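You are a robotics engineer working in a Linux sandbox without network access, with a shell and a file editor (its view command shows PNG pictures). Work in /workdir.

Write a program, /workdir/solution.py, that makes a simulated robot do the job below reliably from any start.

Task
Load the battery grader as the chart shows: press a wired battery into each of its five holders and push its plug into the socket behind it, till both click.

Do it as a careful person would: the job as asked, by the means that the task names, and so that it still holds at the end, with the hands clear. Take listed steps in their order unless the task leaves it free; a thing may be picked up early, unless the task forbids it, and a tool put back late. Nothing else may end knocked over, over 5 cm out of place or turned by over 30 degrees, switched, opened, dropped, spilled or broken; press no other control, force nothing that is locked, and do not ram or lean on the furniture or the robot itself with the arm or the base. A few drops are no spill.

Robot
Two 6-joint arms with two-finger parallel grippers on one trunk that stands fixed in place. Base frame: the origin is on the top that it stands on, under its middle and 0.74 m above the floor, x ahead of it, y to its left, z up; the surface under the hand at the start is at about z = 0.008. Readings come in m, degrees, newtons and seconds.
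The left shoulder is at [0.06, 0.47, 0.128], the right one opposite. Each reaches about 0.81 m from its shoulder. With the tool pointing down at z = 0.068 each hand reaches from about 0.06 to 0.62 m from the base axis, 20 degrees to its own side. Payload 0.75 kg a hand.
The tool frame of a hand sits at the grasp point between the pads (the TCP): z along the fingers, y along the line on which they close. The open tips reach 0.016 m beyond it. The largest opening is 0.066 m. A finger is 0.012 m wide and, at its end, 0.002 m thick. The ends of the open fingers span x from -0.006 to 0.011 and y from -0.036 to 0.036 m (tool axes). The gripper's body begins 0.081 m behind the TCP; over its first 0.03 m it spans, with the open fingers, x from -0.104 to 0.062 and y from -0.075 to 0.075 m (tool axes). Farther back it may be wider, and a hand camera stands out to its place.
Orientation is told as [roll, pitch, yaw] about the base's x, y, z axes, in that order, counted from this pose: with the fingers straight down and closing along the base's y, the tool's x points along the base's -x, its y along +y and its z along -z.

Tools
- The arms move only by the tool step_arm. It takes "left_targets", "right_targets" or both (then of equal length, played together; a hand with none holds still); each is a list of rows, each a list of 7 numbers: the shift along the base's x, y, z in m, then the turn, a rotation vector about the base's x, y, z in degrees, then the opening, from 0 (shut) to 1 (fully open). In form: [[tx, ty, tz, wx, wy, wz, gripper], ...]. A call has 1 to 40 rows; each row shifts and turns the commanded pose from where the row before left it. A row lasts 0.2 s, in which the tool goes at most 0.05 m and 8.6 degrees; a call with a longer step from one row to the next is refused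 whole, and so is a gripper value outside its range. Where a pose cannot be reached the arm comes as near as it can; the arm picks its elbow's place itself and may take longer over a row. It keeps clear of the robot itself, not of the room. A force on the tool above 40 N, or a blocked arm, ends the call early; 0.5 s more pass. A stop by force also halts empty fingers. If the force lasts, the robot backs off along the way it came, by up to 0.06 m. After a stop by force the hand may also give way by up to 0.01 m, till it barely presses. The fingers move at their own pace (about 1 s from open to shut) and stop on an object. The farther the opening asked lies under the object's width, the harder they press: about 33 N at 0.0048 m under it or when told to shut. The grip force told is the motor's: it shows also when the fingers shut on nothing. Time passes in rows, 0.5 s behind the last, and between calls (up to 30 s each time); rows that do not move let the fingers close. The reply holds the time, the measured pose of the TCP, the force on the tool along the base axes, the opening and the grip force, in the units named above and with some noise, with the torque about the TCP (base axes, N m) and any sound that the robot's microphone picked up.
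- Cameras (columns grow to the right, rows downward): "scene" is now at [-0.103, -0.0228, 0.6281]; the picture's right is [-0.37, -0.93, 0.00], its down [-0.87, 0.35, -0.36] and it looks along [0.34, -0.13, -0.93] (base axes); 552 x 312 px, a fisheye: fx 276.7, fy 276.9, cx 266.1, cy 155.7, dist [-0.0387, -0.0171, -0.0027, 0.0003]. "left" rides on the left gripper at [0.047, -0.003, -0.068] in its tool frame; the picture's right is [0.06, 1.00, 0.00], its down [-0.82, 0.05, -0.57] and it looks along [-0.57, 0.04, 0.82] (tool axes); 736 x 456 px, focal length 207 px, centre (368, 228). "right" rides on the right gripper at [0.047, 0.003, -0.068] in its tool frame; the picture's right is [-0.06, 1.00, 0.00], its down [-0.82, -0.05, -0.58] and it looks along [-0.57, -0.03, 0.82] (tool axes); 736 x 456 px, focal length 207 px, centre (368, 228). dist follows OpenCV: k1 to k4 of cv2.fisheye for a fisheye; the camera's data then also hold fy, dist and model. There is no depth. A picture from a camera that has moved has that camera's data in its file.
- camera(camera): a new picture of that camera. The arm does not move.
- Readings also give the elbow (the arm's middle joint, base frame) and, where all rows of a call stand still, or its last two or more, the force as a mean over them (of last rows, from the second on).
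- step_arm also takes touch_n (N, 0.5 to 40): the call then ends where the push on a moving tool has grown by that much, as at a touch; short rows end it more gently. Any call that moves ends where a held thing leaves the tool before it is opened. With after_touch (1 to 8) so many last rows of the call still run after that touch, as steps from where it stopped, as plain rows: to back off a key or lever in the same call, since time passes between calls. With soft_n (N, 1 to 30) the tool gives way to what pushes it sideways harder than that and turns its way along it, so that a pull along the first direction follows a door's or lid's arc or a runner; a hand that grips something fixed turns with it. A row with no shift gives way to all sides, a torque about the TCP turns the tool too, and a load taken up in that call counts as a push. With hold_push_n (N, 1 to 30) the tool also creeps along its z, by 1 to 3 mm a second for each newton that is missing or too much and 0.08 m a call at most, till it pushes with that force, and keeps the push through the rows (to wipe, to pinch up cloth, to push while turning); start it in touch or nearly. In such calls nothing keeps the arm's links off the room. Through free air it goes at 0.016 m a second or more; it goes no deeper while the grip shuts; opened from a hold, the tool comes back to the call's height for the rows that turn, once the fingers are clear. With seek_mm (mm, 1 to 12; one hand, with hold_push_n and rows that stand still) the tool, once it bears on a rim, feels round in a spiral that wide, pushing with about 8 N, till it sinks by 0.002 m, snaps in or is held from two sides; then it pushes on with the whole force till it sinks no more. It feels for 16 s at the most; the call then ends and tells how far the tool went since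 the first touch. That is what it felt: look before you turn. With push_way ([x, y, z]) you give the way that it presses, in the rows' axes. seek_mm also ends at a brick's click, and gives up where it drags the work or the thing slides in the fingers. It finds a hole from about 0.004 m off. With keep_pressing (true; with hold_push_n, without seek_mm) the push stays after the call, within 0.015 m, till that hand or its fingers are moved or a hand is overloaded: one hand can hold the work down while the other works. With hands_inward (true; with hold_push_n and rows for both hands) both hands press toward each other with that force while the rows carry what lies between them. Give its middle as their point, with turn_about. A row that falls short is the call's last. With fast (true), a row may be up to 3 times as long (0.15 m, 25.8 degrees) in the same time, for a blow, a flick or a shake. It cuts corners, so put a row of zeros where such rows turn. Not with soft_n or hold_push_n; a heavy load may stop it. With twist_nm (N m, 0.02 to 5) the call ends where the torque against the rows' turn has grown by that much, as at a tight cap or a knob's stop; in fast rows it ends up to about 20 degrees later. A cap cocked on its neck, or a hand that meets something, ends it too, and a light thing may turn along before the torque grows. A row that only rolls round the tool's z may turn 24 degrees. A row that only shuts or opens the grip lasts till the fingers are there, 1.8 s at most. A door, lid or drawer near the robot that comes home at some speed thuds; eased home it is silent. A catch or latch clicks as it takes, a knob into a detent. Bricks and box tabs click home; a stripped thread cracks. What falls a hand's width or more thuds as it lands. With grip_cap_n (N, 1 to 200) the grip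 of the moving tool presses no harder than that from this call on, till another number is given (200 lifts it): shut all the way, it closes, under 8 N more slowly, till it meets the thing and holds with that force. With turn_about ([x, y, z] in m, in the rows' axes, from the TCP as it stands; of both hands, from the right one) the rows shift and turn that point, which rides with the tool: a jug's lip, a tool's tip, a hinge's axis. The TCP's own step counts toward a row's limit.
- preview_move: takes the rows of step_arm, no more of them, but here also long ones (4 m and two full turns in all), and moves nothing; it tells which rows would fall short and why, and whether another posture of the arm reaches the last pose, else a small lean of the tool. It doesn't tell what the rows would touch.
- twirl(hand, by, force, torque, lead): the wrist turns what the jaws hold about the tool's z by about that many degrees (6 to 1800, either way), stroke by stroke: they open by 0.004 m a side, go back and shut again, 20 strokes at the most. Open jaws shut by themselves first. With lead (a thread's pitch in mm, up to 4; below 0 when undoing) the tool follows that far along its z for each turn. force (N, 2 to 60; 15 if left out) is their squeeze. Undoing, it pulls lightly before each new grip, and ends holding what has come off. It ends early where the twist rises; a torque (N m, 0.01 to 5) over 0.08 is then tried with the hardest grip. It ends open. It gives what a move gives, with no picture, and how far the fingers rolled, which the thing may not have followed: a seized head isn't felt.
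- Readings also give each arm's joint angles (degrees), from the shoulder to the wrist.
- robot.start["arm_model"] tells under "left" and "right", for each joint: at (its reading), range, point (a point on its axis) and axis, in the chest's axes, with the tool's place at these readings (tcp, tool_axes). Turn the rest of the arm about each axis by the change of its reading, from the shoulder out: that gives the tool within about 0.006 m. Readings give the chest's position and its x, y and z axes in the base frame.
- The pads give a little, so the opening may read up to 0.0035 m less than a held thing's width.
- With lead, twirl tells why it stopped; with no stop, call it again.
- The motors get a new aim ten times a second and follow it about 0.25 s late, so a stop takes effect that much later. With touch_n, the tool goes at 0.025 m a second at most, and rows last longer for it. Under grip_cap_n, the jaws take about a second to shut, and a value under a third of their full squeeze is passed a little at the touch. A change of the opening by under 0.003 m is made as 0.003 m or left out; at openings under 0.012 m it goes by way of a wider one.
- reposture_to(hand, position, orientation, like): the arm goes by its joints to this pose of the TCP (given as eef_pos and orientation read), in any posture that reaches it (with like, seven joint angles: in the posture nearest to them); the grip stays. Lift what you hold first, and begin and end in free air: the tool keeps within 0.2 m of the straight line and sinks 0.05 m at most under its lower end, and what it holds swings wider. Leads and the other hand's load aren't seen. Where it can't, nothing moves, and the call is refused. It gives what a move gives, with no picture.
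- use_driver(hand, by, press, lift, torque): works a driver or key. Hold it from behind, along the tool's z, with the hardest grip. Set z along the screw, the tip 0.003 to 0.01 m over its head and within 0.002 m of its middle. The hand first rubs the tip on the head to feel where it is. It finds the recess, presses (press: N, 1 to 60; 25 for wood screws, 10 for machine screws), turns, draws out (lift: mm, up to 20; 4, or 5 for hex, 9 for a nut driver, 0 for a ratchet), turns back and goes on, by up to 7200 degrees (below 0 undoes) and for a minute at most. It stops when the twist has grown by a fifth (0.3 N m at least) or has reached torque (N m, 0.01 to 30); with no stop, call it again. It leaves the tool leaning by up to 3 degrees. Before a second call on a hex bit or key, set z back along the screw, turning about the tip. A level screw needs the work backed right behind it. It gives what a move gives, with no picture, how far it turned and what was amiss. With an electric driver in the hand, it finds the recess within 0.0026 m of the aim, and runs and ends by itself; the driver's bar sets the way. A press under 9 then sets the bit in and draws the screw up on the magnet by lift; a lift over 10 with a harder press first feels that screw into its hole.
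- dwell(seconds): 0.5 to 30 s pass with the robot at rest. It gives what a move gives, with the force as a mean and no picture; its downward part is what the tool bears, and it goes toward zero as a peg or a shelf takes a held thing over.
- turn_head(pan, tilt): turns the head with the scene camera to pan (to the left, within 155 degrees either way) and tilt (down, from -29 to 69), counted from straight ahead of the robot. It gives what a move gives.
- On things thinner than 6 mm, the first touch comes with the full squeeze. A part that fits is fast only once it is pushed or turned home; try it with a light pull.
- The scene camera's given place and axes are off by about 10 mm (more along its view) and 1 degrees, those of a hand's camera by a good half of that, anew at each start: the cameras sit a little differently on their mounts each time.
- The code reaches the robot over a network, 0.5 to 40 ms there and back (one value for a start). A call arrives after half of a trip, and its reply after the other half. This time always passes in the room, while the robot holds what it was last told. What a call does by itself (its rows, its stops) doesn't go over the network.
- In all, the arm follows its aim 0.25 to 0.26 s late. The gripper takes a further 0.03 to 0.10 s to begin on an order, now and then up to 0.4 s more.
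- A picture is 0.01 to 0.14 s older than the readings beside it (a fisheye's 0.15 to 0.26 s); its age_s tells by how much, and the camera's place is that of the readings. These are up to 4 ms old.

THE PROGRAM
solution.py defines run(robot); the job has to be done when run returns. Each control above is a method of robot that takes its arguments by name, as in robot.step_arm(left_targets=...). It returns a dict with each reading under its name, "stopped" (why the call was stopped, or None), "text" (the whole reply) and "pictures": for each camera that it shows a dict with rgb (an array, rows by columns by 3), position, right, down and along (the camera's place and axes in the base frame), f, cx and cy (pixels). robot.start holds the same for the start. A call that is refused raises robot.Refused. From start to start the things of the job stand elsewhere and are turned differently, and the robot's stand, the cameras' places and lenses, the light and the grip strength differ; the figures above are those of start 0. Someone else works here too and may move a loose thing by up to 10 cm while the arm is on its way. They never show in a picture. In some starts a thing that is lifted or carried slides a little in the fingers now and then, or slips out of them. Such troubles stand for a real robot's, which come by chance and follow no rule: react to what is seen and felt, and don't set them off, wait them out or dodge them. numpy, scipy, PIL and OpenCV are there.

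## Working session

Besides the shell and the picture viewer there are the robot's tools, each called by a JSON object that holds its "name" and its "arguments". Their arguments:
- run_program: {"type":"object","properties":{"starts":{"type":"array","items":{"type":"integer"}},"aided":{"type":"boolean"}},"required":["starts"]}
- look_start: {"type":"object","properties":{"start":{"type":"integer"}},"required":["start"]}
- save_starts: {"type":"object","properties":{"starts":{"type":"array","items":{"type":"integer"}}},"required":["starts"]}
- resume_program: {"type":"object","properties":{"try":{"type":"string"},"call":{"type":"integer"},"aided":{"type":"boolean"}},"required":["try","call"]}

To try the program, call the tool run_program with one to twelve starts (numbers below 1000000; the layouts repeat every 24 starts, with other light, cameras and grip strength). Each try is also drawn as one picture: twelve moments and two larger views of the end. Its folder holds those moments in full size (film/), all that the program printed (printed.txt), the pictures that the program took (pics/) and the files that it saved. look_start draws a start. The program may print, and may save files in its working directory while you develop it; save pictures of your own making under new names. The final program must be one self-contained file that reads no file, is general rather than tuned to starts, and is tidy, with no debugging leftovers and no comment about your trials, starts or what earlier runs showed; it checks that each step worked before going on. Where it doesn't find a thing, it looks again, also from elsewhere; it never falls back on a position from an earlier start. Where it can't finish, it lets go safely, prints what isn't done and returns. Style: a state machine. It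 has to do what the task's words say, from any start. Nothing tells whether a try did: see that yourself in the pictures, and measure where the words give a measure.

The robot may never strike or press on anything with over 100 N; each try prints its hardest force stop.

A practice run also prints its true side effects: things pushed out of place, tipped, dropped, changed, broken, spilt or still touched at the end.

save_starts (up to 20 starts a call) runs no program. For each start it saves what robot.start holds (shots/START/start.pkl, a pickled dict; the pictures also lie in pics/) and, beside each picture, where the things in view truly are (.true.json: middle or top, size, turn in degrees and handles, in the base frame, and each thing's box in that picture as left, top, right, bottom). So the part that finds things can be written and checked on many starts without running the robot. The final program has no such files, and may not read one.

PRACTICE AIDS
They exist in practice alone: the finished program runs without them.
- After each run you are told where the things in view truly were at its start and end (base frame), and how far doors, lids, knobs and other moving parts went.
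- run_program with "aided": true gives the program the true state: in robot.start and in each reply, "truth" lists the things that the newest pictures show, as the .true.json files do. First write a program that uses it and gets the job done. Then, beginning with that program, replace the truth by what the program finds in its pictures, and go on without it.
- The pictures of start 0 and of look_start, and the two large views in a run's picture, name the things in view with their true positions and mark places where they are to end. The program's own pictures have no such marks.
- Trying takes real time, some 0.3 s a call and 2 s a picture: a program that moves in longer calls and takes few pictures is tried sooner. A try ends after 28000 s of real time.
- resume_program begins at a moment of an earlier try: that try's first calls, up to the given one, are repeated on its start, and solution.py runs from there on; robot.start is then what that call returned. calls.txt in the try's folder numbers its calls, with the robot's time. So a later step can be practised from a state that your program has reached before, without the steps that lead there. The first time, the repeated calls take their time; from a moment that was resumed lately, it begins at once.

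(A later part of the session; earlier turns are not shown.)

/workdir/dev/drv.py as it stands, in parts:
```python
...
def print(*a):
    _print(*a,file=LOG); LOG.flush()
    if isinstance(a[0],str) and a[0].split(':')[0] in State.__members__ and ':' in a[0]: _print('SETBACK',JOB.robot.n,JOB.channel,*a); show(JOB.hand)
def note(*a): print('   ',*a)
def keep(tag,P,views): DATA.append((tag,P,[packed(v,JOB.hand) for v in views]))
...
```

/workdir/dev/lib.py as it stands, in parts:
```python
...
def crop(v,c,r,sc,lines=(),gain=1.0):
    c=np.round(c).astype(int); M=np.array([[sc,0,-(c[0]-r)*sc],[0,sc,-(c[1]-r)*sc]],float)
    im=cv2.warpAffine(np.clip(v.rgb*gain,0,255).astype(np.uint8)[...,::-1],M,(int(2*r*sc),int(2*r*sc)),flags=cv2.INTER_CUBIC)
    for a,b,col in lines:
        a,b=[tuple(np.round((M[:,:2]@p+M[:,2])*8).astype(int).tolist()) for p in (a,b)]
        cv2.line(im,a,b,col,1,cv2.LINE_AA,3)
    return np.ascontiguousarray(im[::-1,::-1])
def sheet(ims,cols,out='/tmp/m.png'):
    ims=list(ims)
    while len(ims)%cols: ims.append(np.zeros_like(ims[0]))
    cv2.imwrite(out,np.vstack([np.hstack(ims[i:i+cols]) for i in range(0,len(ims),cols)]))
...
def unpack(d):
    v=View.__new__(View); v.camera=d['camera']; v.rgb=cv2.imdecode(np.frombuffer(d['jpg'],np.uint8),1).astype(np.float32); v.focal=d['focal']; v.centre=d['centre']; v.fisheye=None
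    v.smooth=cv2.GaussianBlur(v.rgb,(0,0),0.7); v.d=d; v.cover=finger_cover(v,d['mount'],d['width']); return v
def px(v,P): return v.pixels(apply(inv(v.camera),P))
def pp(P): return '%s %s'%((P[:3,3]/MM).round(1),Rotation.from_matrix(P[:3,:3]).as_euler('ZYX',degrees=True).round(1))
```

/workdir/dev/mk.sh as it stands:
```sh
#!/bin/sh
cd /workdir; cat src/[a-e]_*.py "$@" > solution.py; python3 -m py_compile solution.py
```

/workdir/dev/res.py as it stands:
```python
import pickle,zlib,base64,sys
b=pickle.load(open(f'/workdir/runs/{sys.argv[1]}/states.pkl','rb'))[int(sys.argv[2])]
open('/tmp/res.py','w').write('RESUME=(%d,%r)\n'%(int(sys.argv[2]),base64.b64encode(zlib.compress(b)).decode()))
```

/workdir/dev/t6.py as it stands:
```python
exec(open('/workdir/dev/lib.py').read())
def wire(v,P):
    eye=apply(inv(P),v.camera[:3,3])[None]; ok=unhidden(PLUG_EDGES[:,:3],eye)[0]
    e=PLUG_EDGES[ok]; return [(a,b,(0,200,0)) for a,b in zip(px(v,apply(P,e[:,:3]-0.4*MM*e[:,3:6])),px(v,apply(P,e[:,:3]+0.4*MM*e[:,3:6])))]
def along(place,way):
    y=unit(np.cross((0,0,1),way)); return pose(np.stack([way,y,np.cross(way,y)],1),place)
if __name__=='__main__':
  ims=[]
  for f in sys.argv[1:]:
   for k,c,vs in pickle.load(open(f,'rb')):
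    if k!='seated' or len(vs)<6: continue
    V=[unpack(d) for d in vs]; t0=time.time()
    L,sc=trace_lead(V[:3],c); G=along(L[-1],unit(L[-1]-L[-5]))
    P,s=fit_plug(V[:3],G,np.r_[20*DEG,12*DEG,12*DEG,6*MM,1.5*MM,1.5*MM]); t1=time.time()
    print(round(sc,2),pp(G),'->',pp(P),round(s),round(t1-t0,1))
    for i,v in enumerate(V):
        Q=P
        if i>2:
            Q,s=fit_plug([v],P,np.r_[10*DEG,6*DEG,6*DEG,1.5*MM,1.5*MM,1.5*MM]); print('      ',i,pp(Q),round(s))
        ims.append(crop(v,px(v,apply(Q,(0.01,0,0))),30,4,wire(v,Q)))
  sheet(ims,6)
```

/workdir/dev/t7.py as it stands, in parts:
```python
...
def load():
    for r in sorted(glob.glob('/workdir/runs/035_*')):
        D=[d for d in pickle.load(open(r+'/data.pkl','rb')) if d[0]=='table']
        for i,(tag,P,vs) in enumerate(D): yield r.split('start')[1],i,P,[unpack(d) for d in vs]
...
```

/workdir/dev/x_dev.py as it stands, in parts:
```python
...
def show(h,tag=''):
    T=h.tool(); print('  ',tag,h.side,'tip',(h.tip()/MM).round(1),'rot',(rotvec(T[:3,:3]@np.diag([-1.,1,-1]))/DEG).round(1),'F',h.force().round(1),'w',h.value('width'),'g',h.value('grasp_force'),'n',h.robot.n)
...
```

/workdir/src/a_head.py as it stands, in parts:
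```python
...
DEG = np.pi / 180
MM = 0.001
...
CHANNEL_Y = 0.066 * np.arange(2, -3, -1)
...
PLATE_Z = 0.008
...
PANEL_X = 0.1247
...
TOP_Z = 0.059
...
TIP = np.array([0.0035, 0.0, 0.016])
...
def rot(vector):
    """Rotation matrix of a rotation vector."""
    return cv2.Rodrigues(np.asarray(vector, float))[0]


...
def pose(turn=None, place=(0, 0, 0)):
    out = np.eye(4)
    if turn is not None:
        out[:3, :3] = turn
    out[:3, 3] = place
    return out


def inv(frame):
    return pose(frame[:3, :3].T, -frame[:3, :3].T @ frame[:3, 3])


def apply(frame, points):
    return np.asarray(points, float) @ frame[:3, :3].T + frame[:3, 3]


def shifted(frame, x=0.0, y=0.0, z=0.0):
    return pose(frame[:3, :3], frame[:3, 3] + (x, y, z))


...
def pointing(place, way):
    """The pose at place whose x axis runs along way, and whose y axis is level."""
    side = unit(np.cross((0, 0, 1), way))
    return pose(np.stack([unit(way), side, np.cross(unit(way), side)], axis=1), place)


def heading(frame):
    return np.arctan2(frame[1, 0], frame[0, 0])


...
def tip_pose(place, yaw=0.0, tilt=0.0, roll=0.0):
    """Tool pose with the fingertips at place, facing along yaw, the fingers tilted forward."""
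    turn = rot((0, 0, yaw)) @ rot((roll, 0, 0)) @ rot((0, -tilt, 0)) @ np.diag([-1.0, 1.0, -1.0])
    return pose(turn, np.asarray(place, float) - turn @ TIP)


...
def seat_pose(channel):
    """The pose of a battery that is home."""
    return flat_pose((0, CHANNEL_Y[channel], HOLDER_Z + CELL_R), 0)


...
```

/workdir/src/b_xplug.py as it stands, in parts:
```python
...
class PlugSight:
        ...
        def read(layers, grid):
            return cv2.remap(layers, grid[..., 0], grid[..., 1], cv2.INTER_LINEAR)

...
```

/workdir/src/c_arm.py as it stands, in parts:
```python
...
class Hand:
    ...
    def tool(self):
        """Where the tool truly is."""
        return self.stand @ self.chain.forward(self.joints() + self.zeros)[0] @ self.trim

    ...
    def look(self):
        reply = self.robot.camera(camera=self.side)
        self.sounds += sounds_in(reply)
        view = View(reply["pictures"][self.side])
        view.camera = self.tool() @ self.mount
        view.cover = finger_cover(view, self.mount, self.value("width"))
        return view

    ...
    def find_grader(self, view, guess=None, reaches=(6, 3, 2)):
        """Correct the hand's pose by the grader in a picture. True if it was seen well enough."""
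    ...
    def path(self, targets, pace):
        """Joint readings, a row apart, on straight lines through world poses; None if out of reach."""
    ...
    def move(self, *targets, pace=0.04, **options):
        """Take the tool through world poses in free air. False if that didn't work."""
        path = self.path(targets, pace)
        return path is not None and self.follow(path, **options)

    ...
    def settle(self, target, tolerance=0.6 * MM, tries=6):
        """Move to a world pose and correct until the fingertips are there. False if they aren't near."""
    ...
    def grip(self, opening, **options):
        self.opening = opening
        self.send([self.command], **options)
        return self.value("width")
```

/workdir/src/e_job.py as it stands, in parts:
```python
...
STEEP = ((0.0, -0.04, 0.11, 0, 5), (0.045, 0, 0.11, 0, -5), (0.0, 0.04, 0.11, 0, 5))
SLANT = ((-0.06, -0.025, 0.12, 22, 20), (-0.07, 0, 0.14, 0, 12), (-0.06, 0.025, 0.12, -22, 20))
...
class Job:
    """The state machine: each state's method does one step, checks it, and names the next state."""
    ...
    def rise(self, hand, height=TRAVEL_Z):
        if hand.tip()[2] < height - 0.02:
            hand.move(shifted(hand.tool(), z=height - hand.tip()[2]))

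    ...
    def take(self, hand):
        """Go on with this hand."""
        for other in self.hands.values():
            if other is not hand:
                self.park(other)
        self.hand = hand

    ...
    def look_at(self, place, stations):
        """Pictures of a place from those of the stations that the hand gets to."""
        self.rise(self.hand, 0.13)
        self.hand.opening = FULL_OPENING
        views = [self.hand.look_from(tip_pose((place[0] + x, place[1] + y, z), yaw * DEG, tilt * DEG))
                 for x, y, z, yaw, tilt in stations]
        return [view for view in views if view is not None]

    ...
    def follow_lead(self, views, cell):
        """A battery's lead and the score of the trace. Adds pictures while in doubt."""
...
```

View /tmp/m.png

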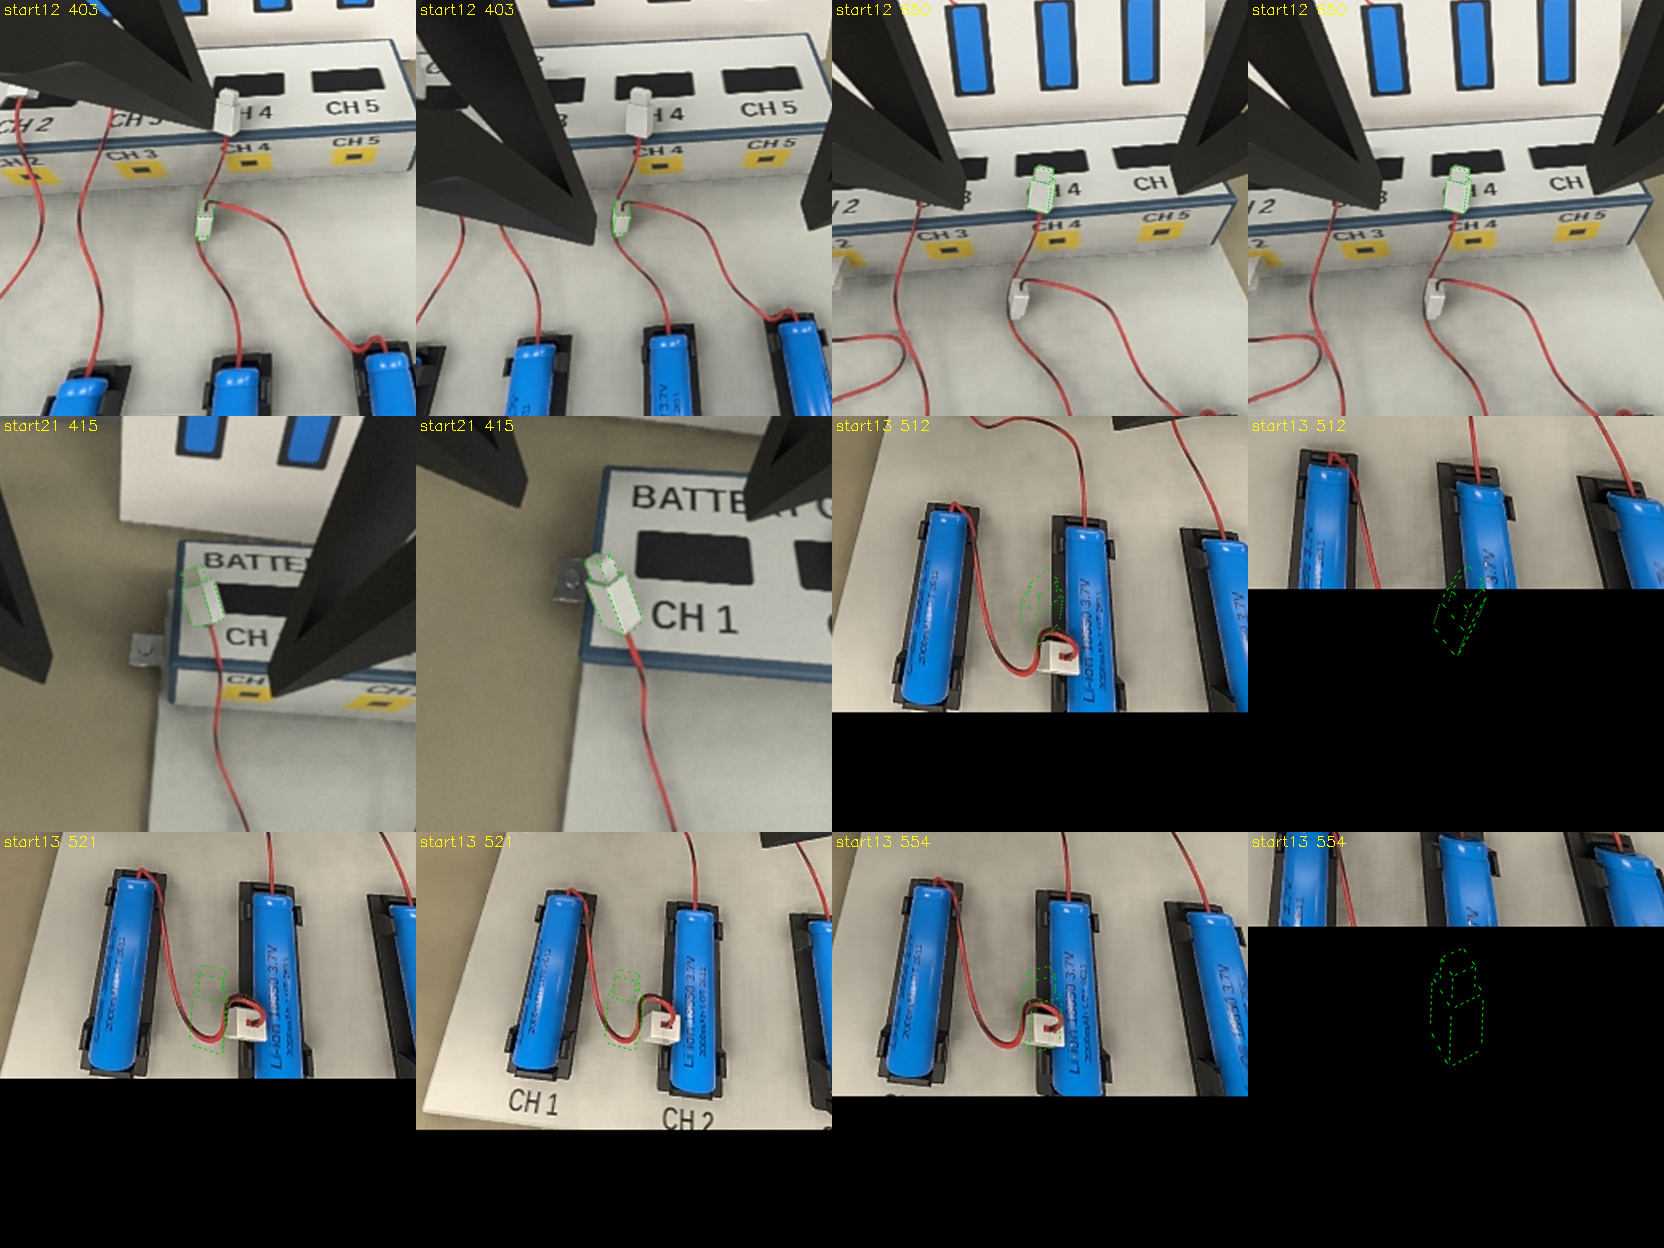

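```bash
cd /workdir; cat > /tmp/exp.py <<'EOF'
def exp(job):
    job.channel=ch=job.goal
    seat=seat_pose(ch); hand=job.hands['left' if ch<3 else 'right']; job.take(hand)
    views=job.look_at((0.06,CHANNEL_Y[ch]),STEEP)
    lead,score=job.follow_lead(views,seat)
    note((lead[:14]/MM).round(0).tolist())
    i=5
    F=pointing(lead[i],lead[i+1]-lead[i-1]); yaw=heading(F)
    z=max(lead[i][2]-0.008,PLATE_Z+0.001)
    grasp=tip_pose((*lead[i][:2],z),yaw,0)
    hand.opening=0.014
    hand.move(shifted(grasp,z=0.08),shifted(grasp,z=0.02)); hand.find_grader(hand.look())
    hand.settle(grasp,1*MM,4); hand.look()
    hand.grip(0,grip_cap_n=CAP); show(hand); hand.grip(0); show(hand); hand.look()
    y=CHANNEL_Y[ch]
    for x,z,t in ((0.065,0.03,25),(0.08,0.05,35),(0.10,0.07,35),(0.12,0.075,30),(0.14,0.072,25),(0.155,0.068,22),(0.162,0.066,20)):
        hand.move(tip_pose((x,y,z),0,t*DEG),pace=0.006); show(hand); hand.look()
    hand.grip(0.02,grip_cap_n=200); hand.look()
    hand.move(shifted(hand.tool(),z=0.04),pace=0.015)
    job.look_at((0.15,y),SLANT)
    return None
CAP=2
Job.find_plug=exp
EOF
python3 dev/res.py 042_start14 385; dev/mk.sh dev/x_dev.py dev/drv.py /tmp/res.py /tmp/exp.py
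```

```text
(no output)
```

{"name": "resume_program", "arguments": {"try": "042_start14", "call": 385}}

```text
start 14: the program ran to its end; ended at 408 s after 44 calls; force stops 0; side effects: none; picture: runs/043_start14/film.png
truly, at the start (base frame, m): red battery lead middle [0.306, 0.42, 0.003]; wired battery middle [0.229, 0.389, 0.009], turned -75.0 degrees; white lead plug middle [0.36, 0.391, 0.004], turned -119.0 degrees; red battery lead middle [0.206, 0.241, 0.003]; wired battery middle [0.108, 0.261, 0.009], turned -96.0 degrees; white lead plug middle [0.286, 0.242, 0.005], turned -97.0 degrees; red battery lead middle [0.304, 0.235, 0.005]; wired battery middle [0.229, 0.239, 0.011], turned -102.0 degrees; white lead plug middle [0.36, 0.237, 0.004], turned -69.0 degrees; red battery lead middle [0.301, -0.339, 0.003]; wired battery middle [0.215, -0.288, 0.009], turned -115.0 degrees; white lead plug middle [0.377, -0.365, 0.004], turned -115.0 degrees; red battery lead middle [0.291, -0.452, 0.003]; wired battery middle [0.204, -0.503, 0.009], turned -65.0 degrees; white lead plug middle [0.366, -0.426, 0.004], turned -65.0 degrees; loading chart middle [0.601, -0.125, 0.133], turned -90.0 degrees
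truly, at the end (base frame, m): red battery lead middle [0.438, 0.043, 0.098]; wired battery middle [0.385, 0.049, 0.041], turned -25.0 degrees; white lead plug middle [0.491, 0.035, 0.067], turned 139.0 degrees; red battery lead middle [0.374, -0.092, 0.042]; wired battery middle [0.28, -0.08, 0.021], turned -90.0 degrees; white lead plug middle [0.444, -0.087, 0.081], turned -99.0 degrees; red battery lead middle [0.35, 0.004, 0.013]; wired battery middle [0.281, -0.014, 0.021], turned -90.0 degrees; white lead plug middle [0.396, 0.038, 0.012], turned -30.0 degrees; red battery lead middle [0.374, -0.157, 0.041]; wired battery middle [0.281, -0.146, 0.021], turned -90.0 degrees; white lead plug middle [0.442, -0.152, 0.083], turned -94.0 degrees; red battery lead middle [0.373, -0.202, 0.041]; wired battery middle [0.279, -0.212, 0.022], turned -90.0 degrees; white lead plug middle [0.441, -0.209, 0.082], turned -89.0 degrees; loading chart middle [0.601, -0.125, 0.133], turned -90.0 degrees
seated [0, 1, 2, 3, 4] plugged set()
```

```bash
cd /workdir; cut -c1-220 runs/043_start14/log.txt; ls runs/043_start14/pics | grep png | tr '\n' ' '
```

```text
FIND_PLUG 385 left 0
    lead 3 0.51 0 [ 0.114 -0.034 -0.021]
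    [[32.0, 132.0, 18.0], [37.0, 132.0, 18.0], [41.0, 132.0, 18.0], [44.0, 133.0, 18.0], [48.0, 134.0, 18.0], [52.0, 135.0, 17.0], [55.0, 137.0, 16.0], [58.0, 140.0, 16.0], [61.0, 143.0, 15.0], [64.0, 146.0, 15.0], [66.0
    left tip [ 51.7 136.2   8.3] rot [ 0.  -0.  25.5] F [ 1.1 -0.6  2. ] w 0.0 g 16.7 n 400
    left tip [ 51.7 136.2   8.3] rot [ 0.  -0.  25.5] F [ 1.1 -1.6  1.5] w 0.0 g 16.5 n 401
    left tip [ 55.7 132.1  19.1] rot [  0.6 -23.3  -0.5] F [-1.2 -3.7 -6. ] w 0.0 g 15.9 n 403
   [405] ['heard: pop']
    left tip [ 90.1 133.8  59.6] rot [ -0.4 -36.3   0.5] F [ 1.  -3.1 -0.4] w 0.0 g 16.0 n 405
    left tip [ 98.1 131.   70.6] rot [ -0.4 -35.3  -0.1] F [-1.2  3.8 -1.2] w 0.0 g 15.9 n 407
    left tip [120.4 132.9  73.4] rot [  0.2 -29.5  -0.1] F [-0.4  1.9 -1.6] w 0.0 g 15.7 n 409
    left tip [139.2 130.1  72.1] rot [ -0.5 -25.1  -0. ] F [-2.5  3.3 -0.9] w 0.0 g 16.1 n 411
    left tip [154.  131.6  68.9] rot [  0.2 -21.8   0. ] F [-2.4  3.9  0.3] w 0.0 g 15.9 n 413
    left tip [162.2 132.2  64.8] rot [  0.1 -20.3  -0.4] F [-2.4  2.8  0.4] w 0.0 g 16.2 n 415
430_left.png 433_left.png 437_left.png 439_left.png 441_left.png 444_left.png 446_left.png 448_left.png 450_left.png 452_left.png 454_left.png 456_left.png 458_left.png 461_left.png 466_left.png 469_left.png 472_left.png 
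```

```bash
cd /workdir; cat > /tmp/w.py <<'EOF'
exec(open('/workdir/dev/lib.py').read())
for tip,rv,w in (((100.7,91.5,21.5),(-17.4,-26.4,-60.5),.0205),((98.2,90.6,18.8),(-21.8,-27.6,-56.7),.0209),((100.9,95.5,18.3),(-13.4,-25.2,-52.8),.0217),((107.6,88.6,12.3),(-24.1,-31.7,-68.7),0),((113.5,84.6,17.7),(-14.6,-33,-60.3),0)):
    R=rot(np.array(rv)*DEG)@np.diag([-1.,1,-1]); T=pose(R,np.array(tip)*MM-R@TIP)
    E=apply(inv(T),[(PANEL_X,y,TOP_Z) for y in np.arange(0.06,0.17,0.015)])/MM; E[:,1]-=w/2/MM; print(E.round(0).tolist())
EOF
python3 /tmp/w.py
cat > /tmp/exp.py <<'EOF'
def exp(job):
    L,R=job.hands['left'],job.hands['right']
    job.rise(L,0.2); L.opening=0.022
    for yaw in (0,90*DEG):
        L.move(tip_pose((0.0,0.06,0.16),yaw,0)); L.look()
        R.move(tip_pose((-0.0,-0.16,0.2),90*DEG,35*DEG)); v=R.look(); keep('fing',L.tool(),[v]); 
    job.hand=R
    return None
Job.find_plug=exp
EOF
sed -i "s/keep('fing',L.tool(),\[v\])/DATA.append(('fing',L.tool(),[packed(v,R)]))/" /tmp/exp.py; dev/mk.sh dev/x_dev.py dev/drv.py /tmp/res.py /tmp/exp.py
```

```text
[[-49.0, -4.0, 3.0], [-38.0, 3.0, -4.0], [-26.0, 10.0, -11.0], [-15.0, 16.0, -17.0], [-3.0, 23.0, -24.0], [8.0, 30.0, -31.0], [19.0, 37.0, -38.0], [31.0, 44.0, -44.0]]
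[[-52.0, -6.0, 4.0], [-42.0, 1.0, -4.0], [-31.0, 9.0, -12.0], [-21.0, 16.0, -19.0], [-10.0, 24.0, -27.0], [0.0, 31.0, -35.0], [11.0, 39.0, -42.0], [21.0, 46.0, -50.0]]
[[-53.0, -13.0, -0.0], [-42.0, -4.0, -6.0], [-32.0, 5.0, -12.0], [-21.0, 14.0, -17.0], [-10.0, 22.0, -23.0], [0.0, 31.0, -29.0], [11.0, 40.0, -34.0], [22.0, 49.0, -40.0]]
[[-51.0, 6.0, -1.0], [-39.0, 11.0, -10.0], [-28.0, 16.0, -19.0], [-17.0, 21.0, -28.0], [-6.0, 25.0, -36.0], [6.0, 30.0, -45.0], [17.0, 35.0, -54.0], [28.0, 39.0, -62.0]]
[[-42.0, 1.0, -3.0], [-31.0, 8.0, -10.0], [-20.0, 15.0, -17.0], [-9.0, 23.0, -24.0], [3.0, 30.0, -31.0], [14.0, 37.0, -38.0], [25.0, 44.0, -45.0], [36.0, 52.0, -52.0]]
```

{"name": "resume_program", "arguments": {"try": "042_start14", "call": 385}}

```text
start 14: the program ran to its end; ended at 386 s after 9 calls; force stops 0; side effects: none; picture: runs/044_start14/film.png
truly, at the start (base frame, m): red battery lead middle [0.306, 0.42, 0.003]; wired battery middle [0.229, 0.389, 0.009], turned -75.0 degrees; white lead plug middle [0.36, 0.391, 0.004], turned -119.0 degrees; red battery lead middle [0.206, 0.241, 0.003]; wired battery middle [0.108, 0.261, 0.009], turned -96.0 degrees; white lead plug middle [0.286, 0.242, 0.005], turned -97.0 degrees; red battery lead middle [0.304, 0.235, 0.005]; wired battery middle [0.229, 0.239, 0.011], turned -102.0 degrees; white lead plug middle [0.36, 0.237, 0.004], turned -69.0 degrees; red battery lead middle [0.301, -0.339, 0.003]; wired battery middle [0.215, -0.288, 0.009], turned -115.0 degrees; white lead plug middle [0.377, -0.365, 0.004], turned -115.0 degrees; red battery lead middle [0.291, -0.452, 0.003]; wired battery middle [0.204, -0.503, 0.009], turned -65.0 degrees; white lead plug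 middle [0.366, -0.426, 0.004], turned -65.0 degrees; loading chart middle [0.601, -0.125, 0.133], turned -90.0 degrees
truly, at the end (base frame, m): red battery lead middle [0.361, 0.059, 0.017]; wired battery middle [0.28, 0.052, 0.021], turned -90.0 degrees; white lead plug middle [0.395, 0.01, 0.013], turned -147.0 degrees; red battery lead middle [0.374, -0.092, 0.042]; wired battery middle [0.28, -0.08, 0.021], turned -90.0 degrees; white lead plug middle [0.444, -0.087, 0.081], turned -99.0 degrees; red battery lead middle [0.35, 0.004, 0.013]; wired battery middle [0.281, -0.014, 0.021], turned -90.0 degrees; white lead plug middle [0.396, 0.038, 0.012], turned -30.0 degrees; red battery lead middle [0.374, -0.157, 0.041]; wired battery middle [0.281, -0.146, 0.021], turned -90.0 degrees; white lead plug middle [0.442, -0.152, 0.083], turned -94.0 degrees; red battery lead middle [0.373, -0.202, 0.041]; wired battery middle [0.279, -0.212, 0.022], turned -90.0 degrees; white lead plug middle [0.441, -0.209, 0.082], turned -89.0 degrees; loading chart middle [0.601, -0.125, 0.133], turned -90.0 degrees
seated [0, 1, 2, 3, 4] plugged set()
```

```bash
cd /workdir; cat > /tmp/w.py <<'EOF'
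exec(open('/workdir/dev/lib.py').read())
D=pickle.load(open('/workdir/runs/044_start14/data.pkl','rb')); ims=[]
# depth behind the tip, x low, x high, outer y
SEC=np.array([(16,-1.4,8.5,2),(-14,-13,15,15),(-45,-20,20,28),(-81,-20,20,28)])*MM
for tag,T,vs in D:
    v=unpack(vs[0]); L=[]
    for s in (1,-1):
        ring=[[(x,s*(0.011+y),z) for x,y in ((a,0),(b,0),(b,o),(a,o))] for z,a,b,o in SEC]
        P=px(v,apply(T,np.array(ring)))
        for i in range(len(P)):
            for j in range(4):
                L.append((P[i,j],P[i,(j+1)%4],(0,255,0)))
                if i: L.append((P[i-1,j],P[i,j],(0,255,0)))
    c=px(v,apply(T,(0,0,-0.04)))
    ims+= [crop(v,c,100,3.5,(),2.0),crop(v,c,100,3.5,L,2.0)]
sheet(ims,2)
EOF
python3 /tmp/w.py
```

```text
(no output)
```

View /tmp/m.png

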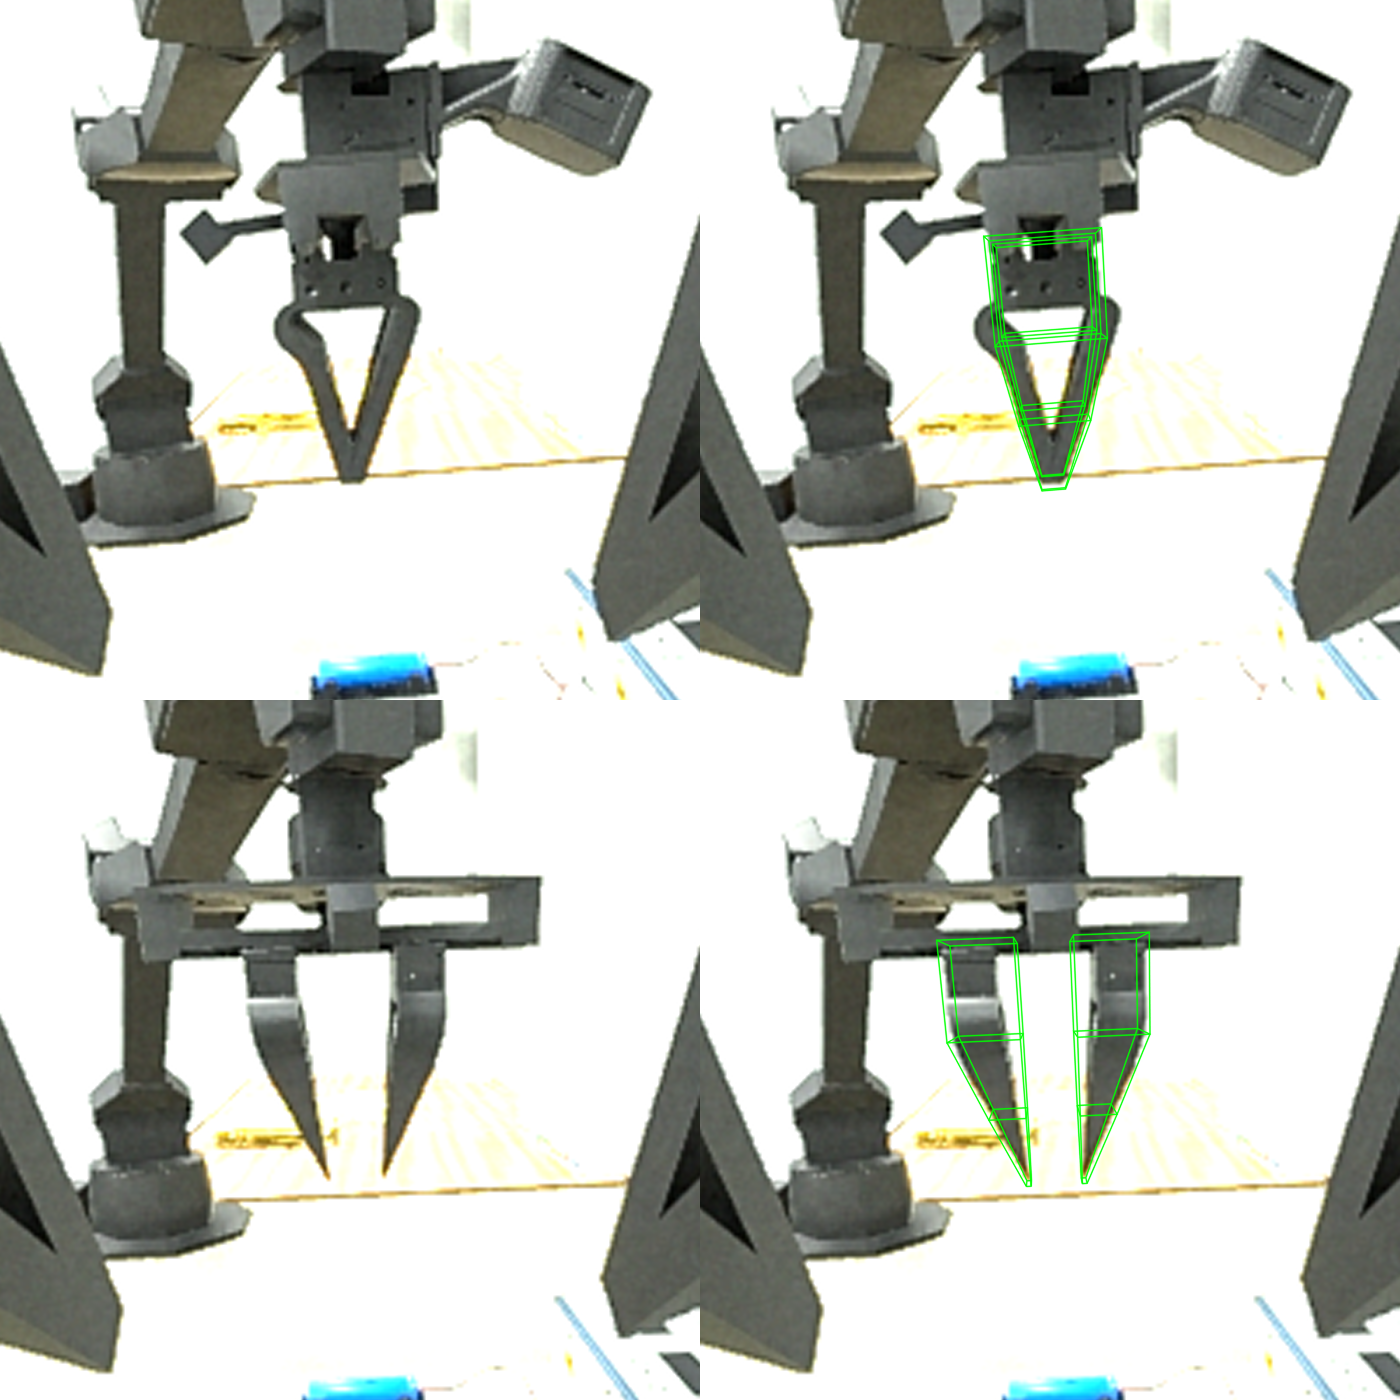

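```bash
cd /workdir; nproc; cat > dev/t10.py <<'EOF'
# offline set of FIND_PLUG looks
import sys
__name__='x'
exec(open('/workdir/dev/t6.py').read())
def cases(runs):
    for run in runs:
        D=pickle.load(open(f'/workdir/runs/{run}/data.pkl','rb')); S=pickle.load(open(f'/workdir/runs/{run}/states.pkl','rb'))
        log=[l.split() for l in open(f'/workdir/runs/{run}/log.txt') if l.startswith('FIND_PLUG ')]
        last={}
        for tag,P,vs in D:
            if tag!='plug': continue
            n0=max(int(l[1]) for l in log if int(l[1])<vs[0]['n']); last[n0]=(P,vs)
        for n0,(P,vs) in last.items():
            yield run,n0,pickle.loads(S[n0])[1]['goal'],P,vs
EOF
cat > /tmp/w.py <<'EOF'
exec(open('/workdir/dev/t10.py').read())
import os
runs=[os.path.basename(r) for r in sorted(glob.glob('/workdir/runs/042_*')+glob.glob('/workdir/runs/036_*'))]
C=list(cases(runs)); pickle.dump(C,open('/tmp/cases.pkl','wb'))
for i,(run,n0,ch,P,vs) in enumerate(C):
    e=Rotation.from_matrix(P[:3,:3]).as_euler('ZYX',degrees=True)
    if not(P[0,3]>0.14 and abs(e[0])<25 and abs(e[2])<20): print(i,run,n0,ch,len(vs),pp(P))
print(len(C))
EOF
python3 /tmp/w.py
```

```text
2
0 036_start1 290 4 9 [ -75.9 -144.8    7.4] [-148.    12.4  -10.5]
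1 036_start1 321 4 9 [ -75.6 -145.     7.2] [-148.5   10.6   -8.9]
6 036_start12 527 4 9 [ -67.2 -185.9    7.5] [-93.3   0.4  15. ]
7 036_start12 572 4 6 [ -12.8 -132.7   62. ] [172.1 -32.5 -69.7]
12 036_start12 829 4 12 [  17.1 -118.9   26.7] [ 38.   23.5 -36.2]
13 036_start12 869 4 12 [  16.7 -118.6   26.8] [ 37.7  21.4 -37.2]
14 036_start12 923 4 15 [ 107.2 -126.2   62.5] [ 24.7  -2.2 -13.6]
15 036_start2 282 4 12 [   6.5 -258.7    2.7] [-31.2  15.5  16.9]
16 036_start2 322 4 12 [   7.4 -259.2    1.6] [-30.4  -6.1  14.2]
21 036_start2 595 4 12 [   5.9 -259.3    2.8] [-32.9  16.9  -5.9]
22 036_start2 635 4 27 [ -31.6 -128.6   64.1] [ 32.3 -70.5  62.5]
23 036_start2 721 4 3 [   8.8 -263.5   -4. ] [-28.5  -4.   14.7]
24 036_start7 283 4 3 [-67.9 -86.9   5.2] [-174.2    2.5    2.5]
29 042_start12 384 4 6 [100.1 -43.3  30.8] [133.1  68.7  39.7]
30 042_start12 406 4 27 [ -29.  -135.    62.3] [ 29.1 -56.9  58.3]
33 042_start12 639 3 3 [127.2 -56.9  65.3] [-22.8 -60.9  -1.4]
34 042_start12 655 3 3 [126.7 -57.2  65.2] [-16.8 -60.4  -5.9]
36 042_start12 744 4 27 [ -26.9 -118.1   52.7] [ -0.7 -32.9  68.9]
37 042_start12 830 4 27 [ -24.8 -121.4   56. ] [  8.5 -41.5  76.2]
38 042_start12 920 3 3 [126.8 -57.2  65.2] [-19.7 -59.7  -4.3]
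39 042_start12 934 3 3 [126.9 -57.1  65.6] [-21.  -60.7  -2.8]
40 042_start12 948 4 6 [ 99.5 -43.1  32. ] [132.9  71.3  36.7]
41 042_start12 969 3 3 [126.3 -57.1  65.3] [-19.4 -58.4  -3.6]
42 042_start13 484 0 12 [-17.3  95.6  38.3] [  0.4 -26.9 -12.9]
43 042_start13 527 0 12 [-17.1  95.5  38.7] [  1.3 -26.9 -14.7]
44 042_start13 569 1 3 [ 96.2 136.5   6.8] [34.1  0.7  0.3]
45 042_start13 590 1 3 [ 93.5 142.    0.3] [43.4 -3.2 18.2]
49 042_start13 842 0 9 [-16.2  96.4  40.2] [  5.8 -37.1 -59.9]
50 042_start13 873 0 9 [-13.6  81.   35.1] [161.9 -74.4 107.8]
51 042_start13 902 1 3 [ 93.5 141.7   1.5] [39.6 -3.3 13. ]
52 042_start13 918 1 3 [ 89.3 143.    7.5] [42.3 -0.5 -0.5]
53 042_start13 944 0 12 [-17.   95.2  39. ] [  3.  -26.5 -12.9]
54 042_start13 987 1 3 [124.4  81.5  56.3] [ -7.6 -22.9   4.5]
55 042_start14 385 0 3 [107.8 100.   17.4] [-66.9  -0.8   2.1]
56 042_start14 403 0 6 [106.3  99.4  18.1] [-61.6  -3.2  -4.4]
57 042_start14 430 1 3 [109.4 102.5  12.8] [-55.7   3.7   5.2]
58 042_start14 450 1 9 [107.1  97.6  11.7] [-64.3  -3.1   5.8]
60 042_start14 577 4 6 [ 108.2 -135.9   53.5] [  0.6 -34.6  -5.2]
63 042_start14 767 0 3 [97.7 91.5 16.7] [-76.6 -11.6  -1.1]
64 042_start14 793 0 3 [106.5  97.4  11.8] [-62.9  -3.1  -0.2]
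65 042_start14 815 1 9 [114.1 108.4   9.2] [ 69.4 -25.  -42.8]
66 042_start14 847 1 9 [116.1 109.4   4.3] [ 62.6 -11.1  -6.9]
67 042_start14 880 0 3 [101.9  95.7  13.4] [-68.5  -0.4   1.2]
68 042_start14 943 1 9 [118.7 113.2  -0.8] [ 75.1 -16.3 -51.4]
69 042_start2 286 4 6 [   6.5 -258.9    3.6] [-36.6  18.3   1. ]
74 042_start21 375 0 6 [136.3 157.9  78.9] [ 23.8 -34.2  47. ]
75 042_start21 397 0 6 [136.9 158.4  78.3] [ 27.4 -35.6 -62.6]
80 042_start21 718 0 12 [123.2 147.   83.1] [ 92.9 -11.3 -35.2]
81 042_start21 760 0 12 [124.4 148.   82.4] [92.4 -9.7 -2.2]
82 042_start21 799 0 6 [121.5 145.3  88.4] [ 94.  -12.4  -7.7]
83
```

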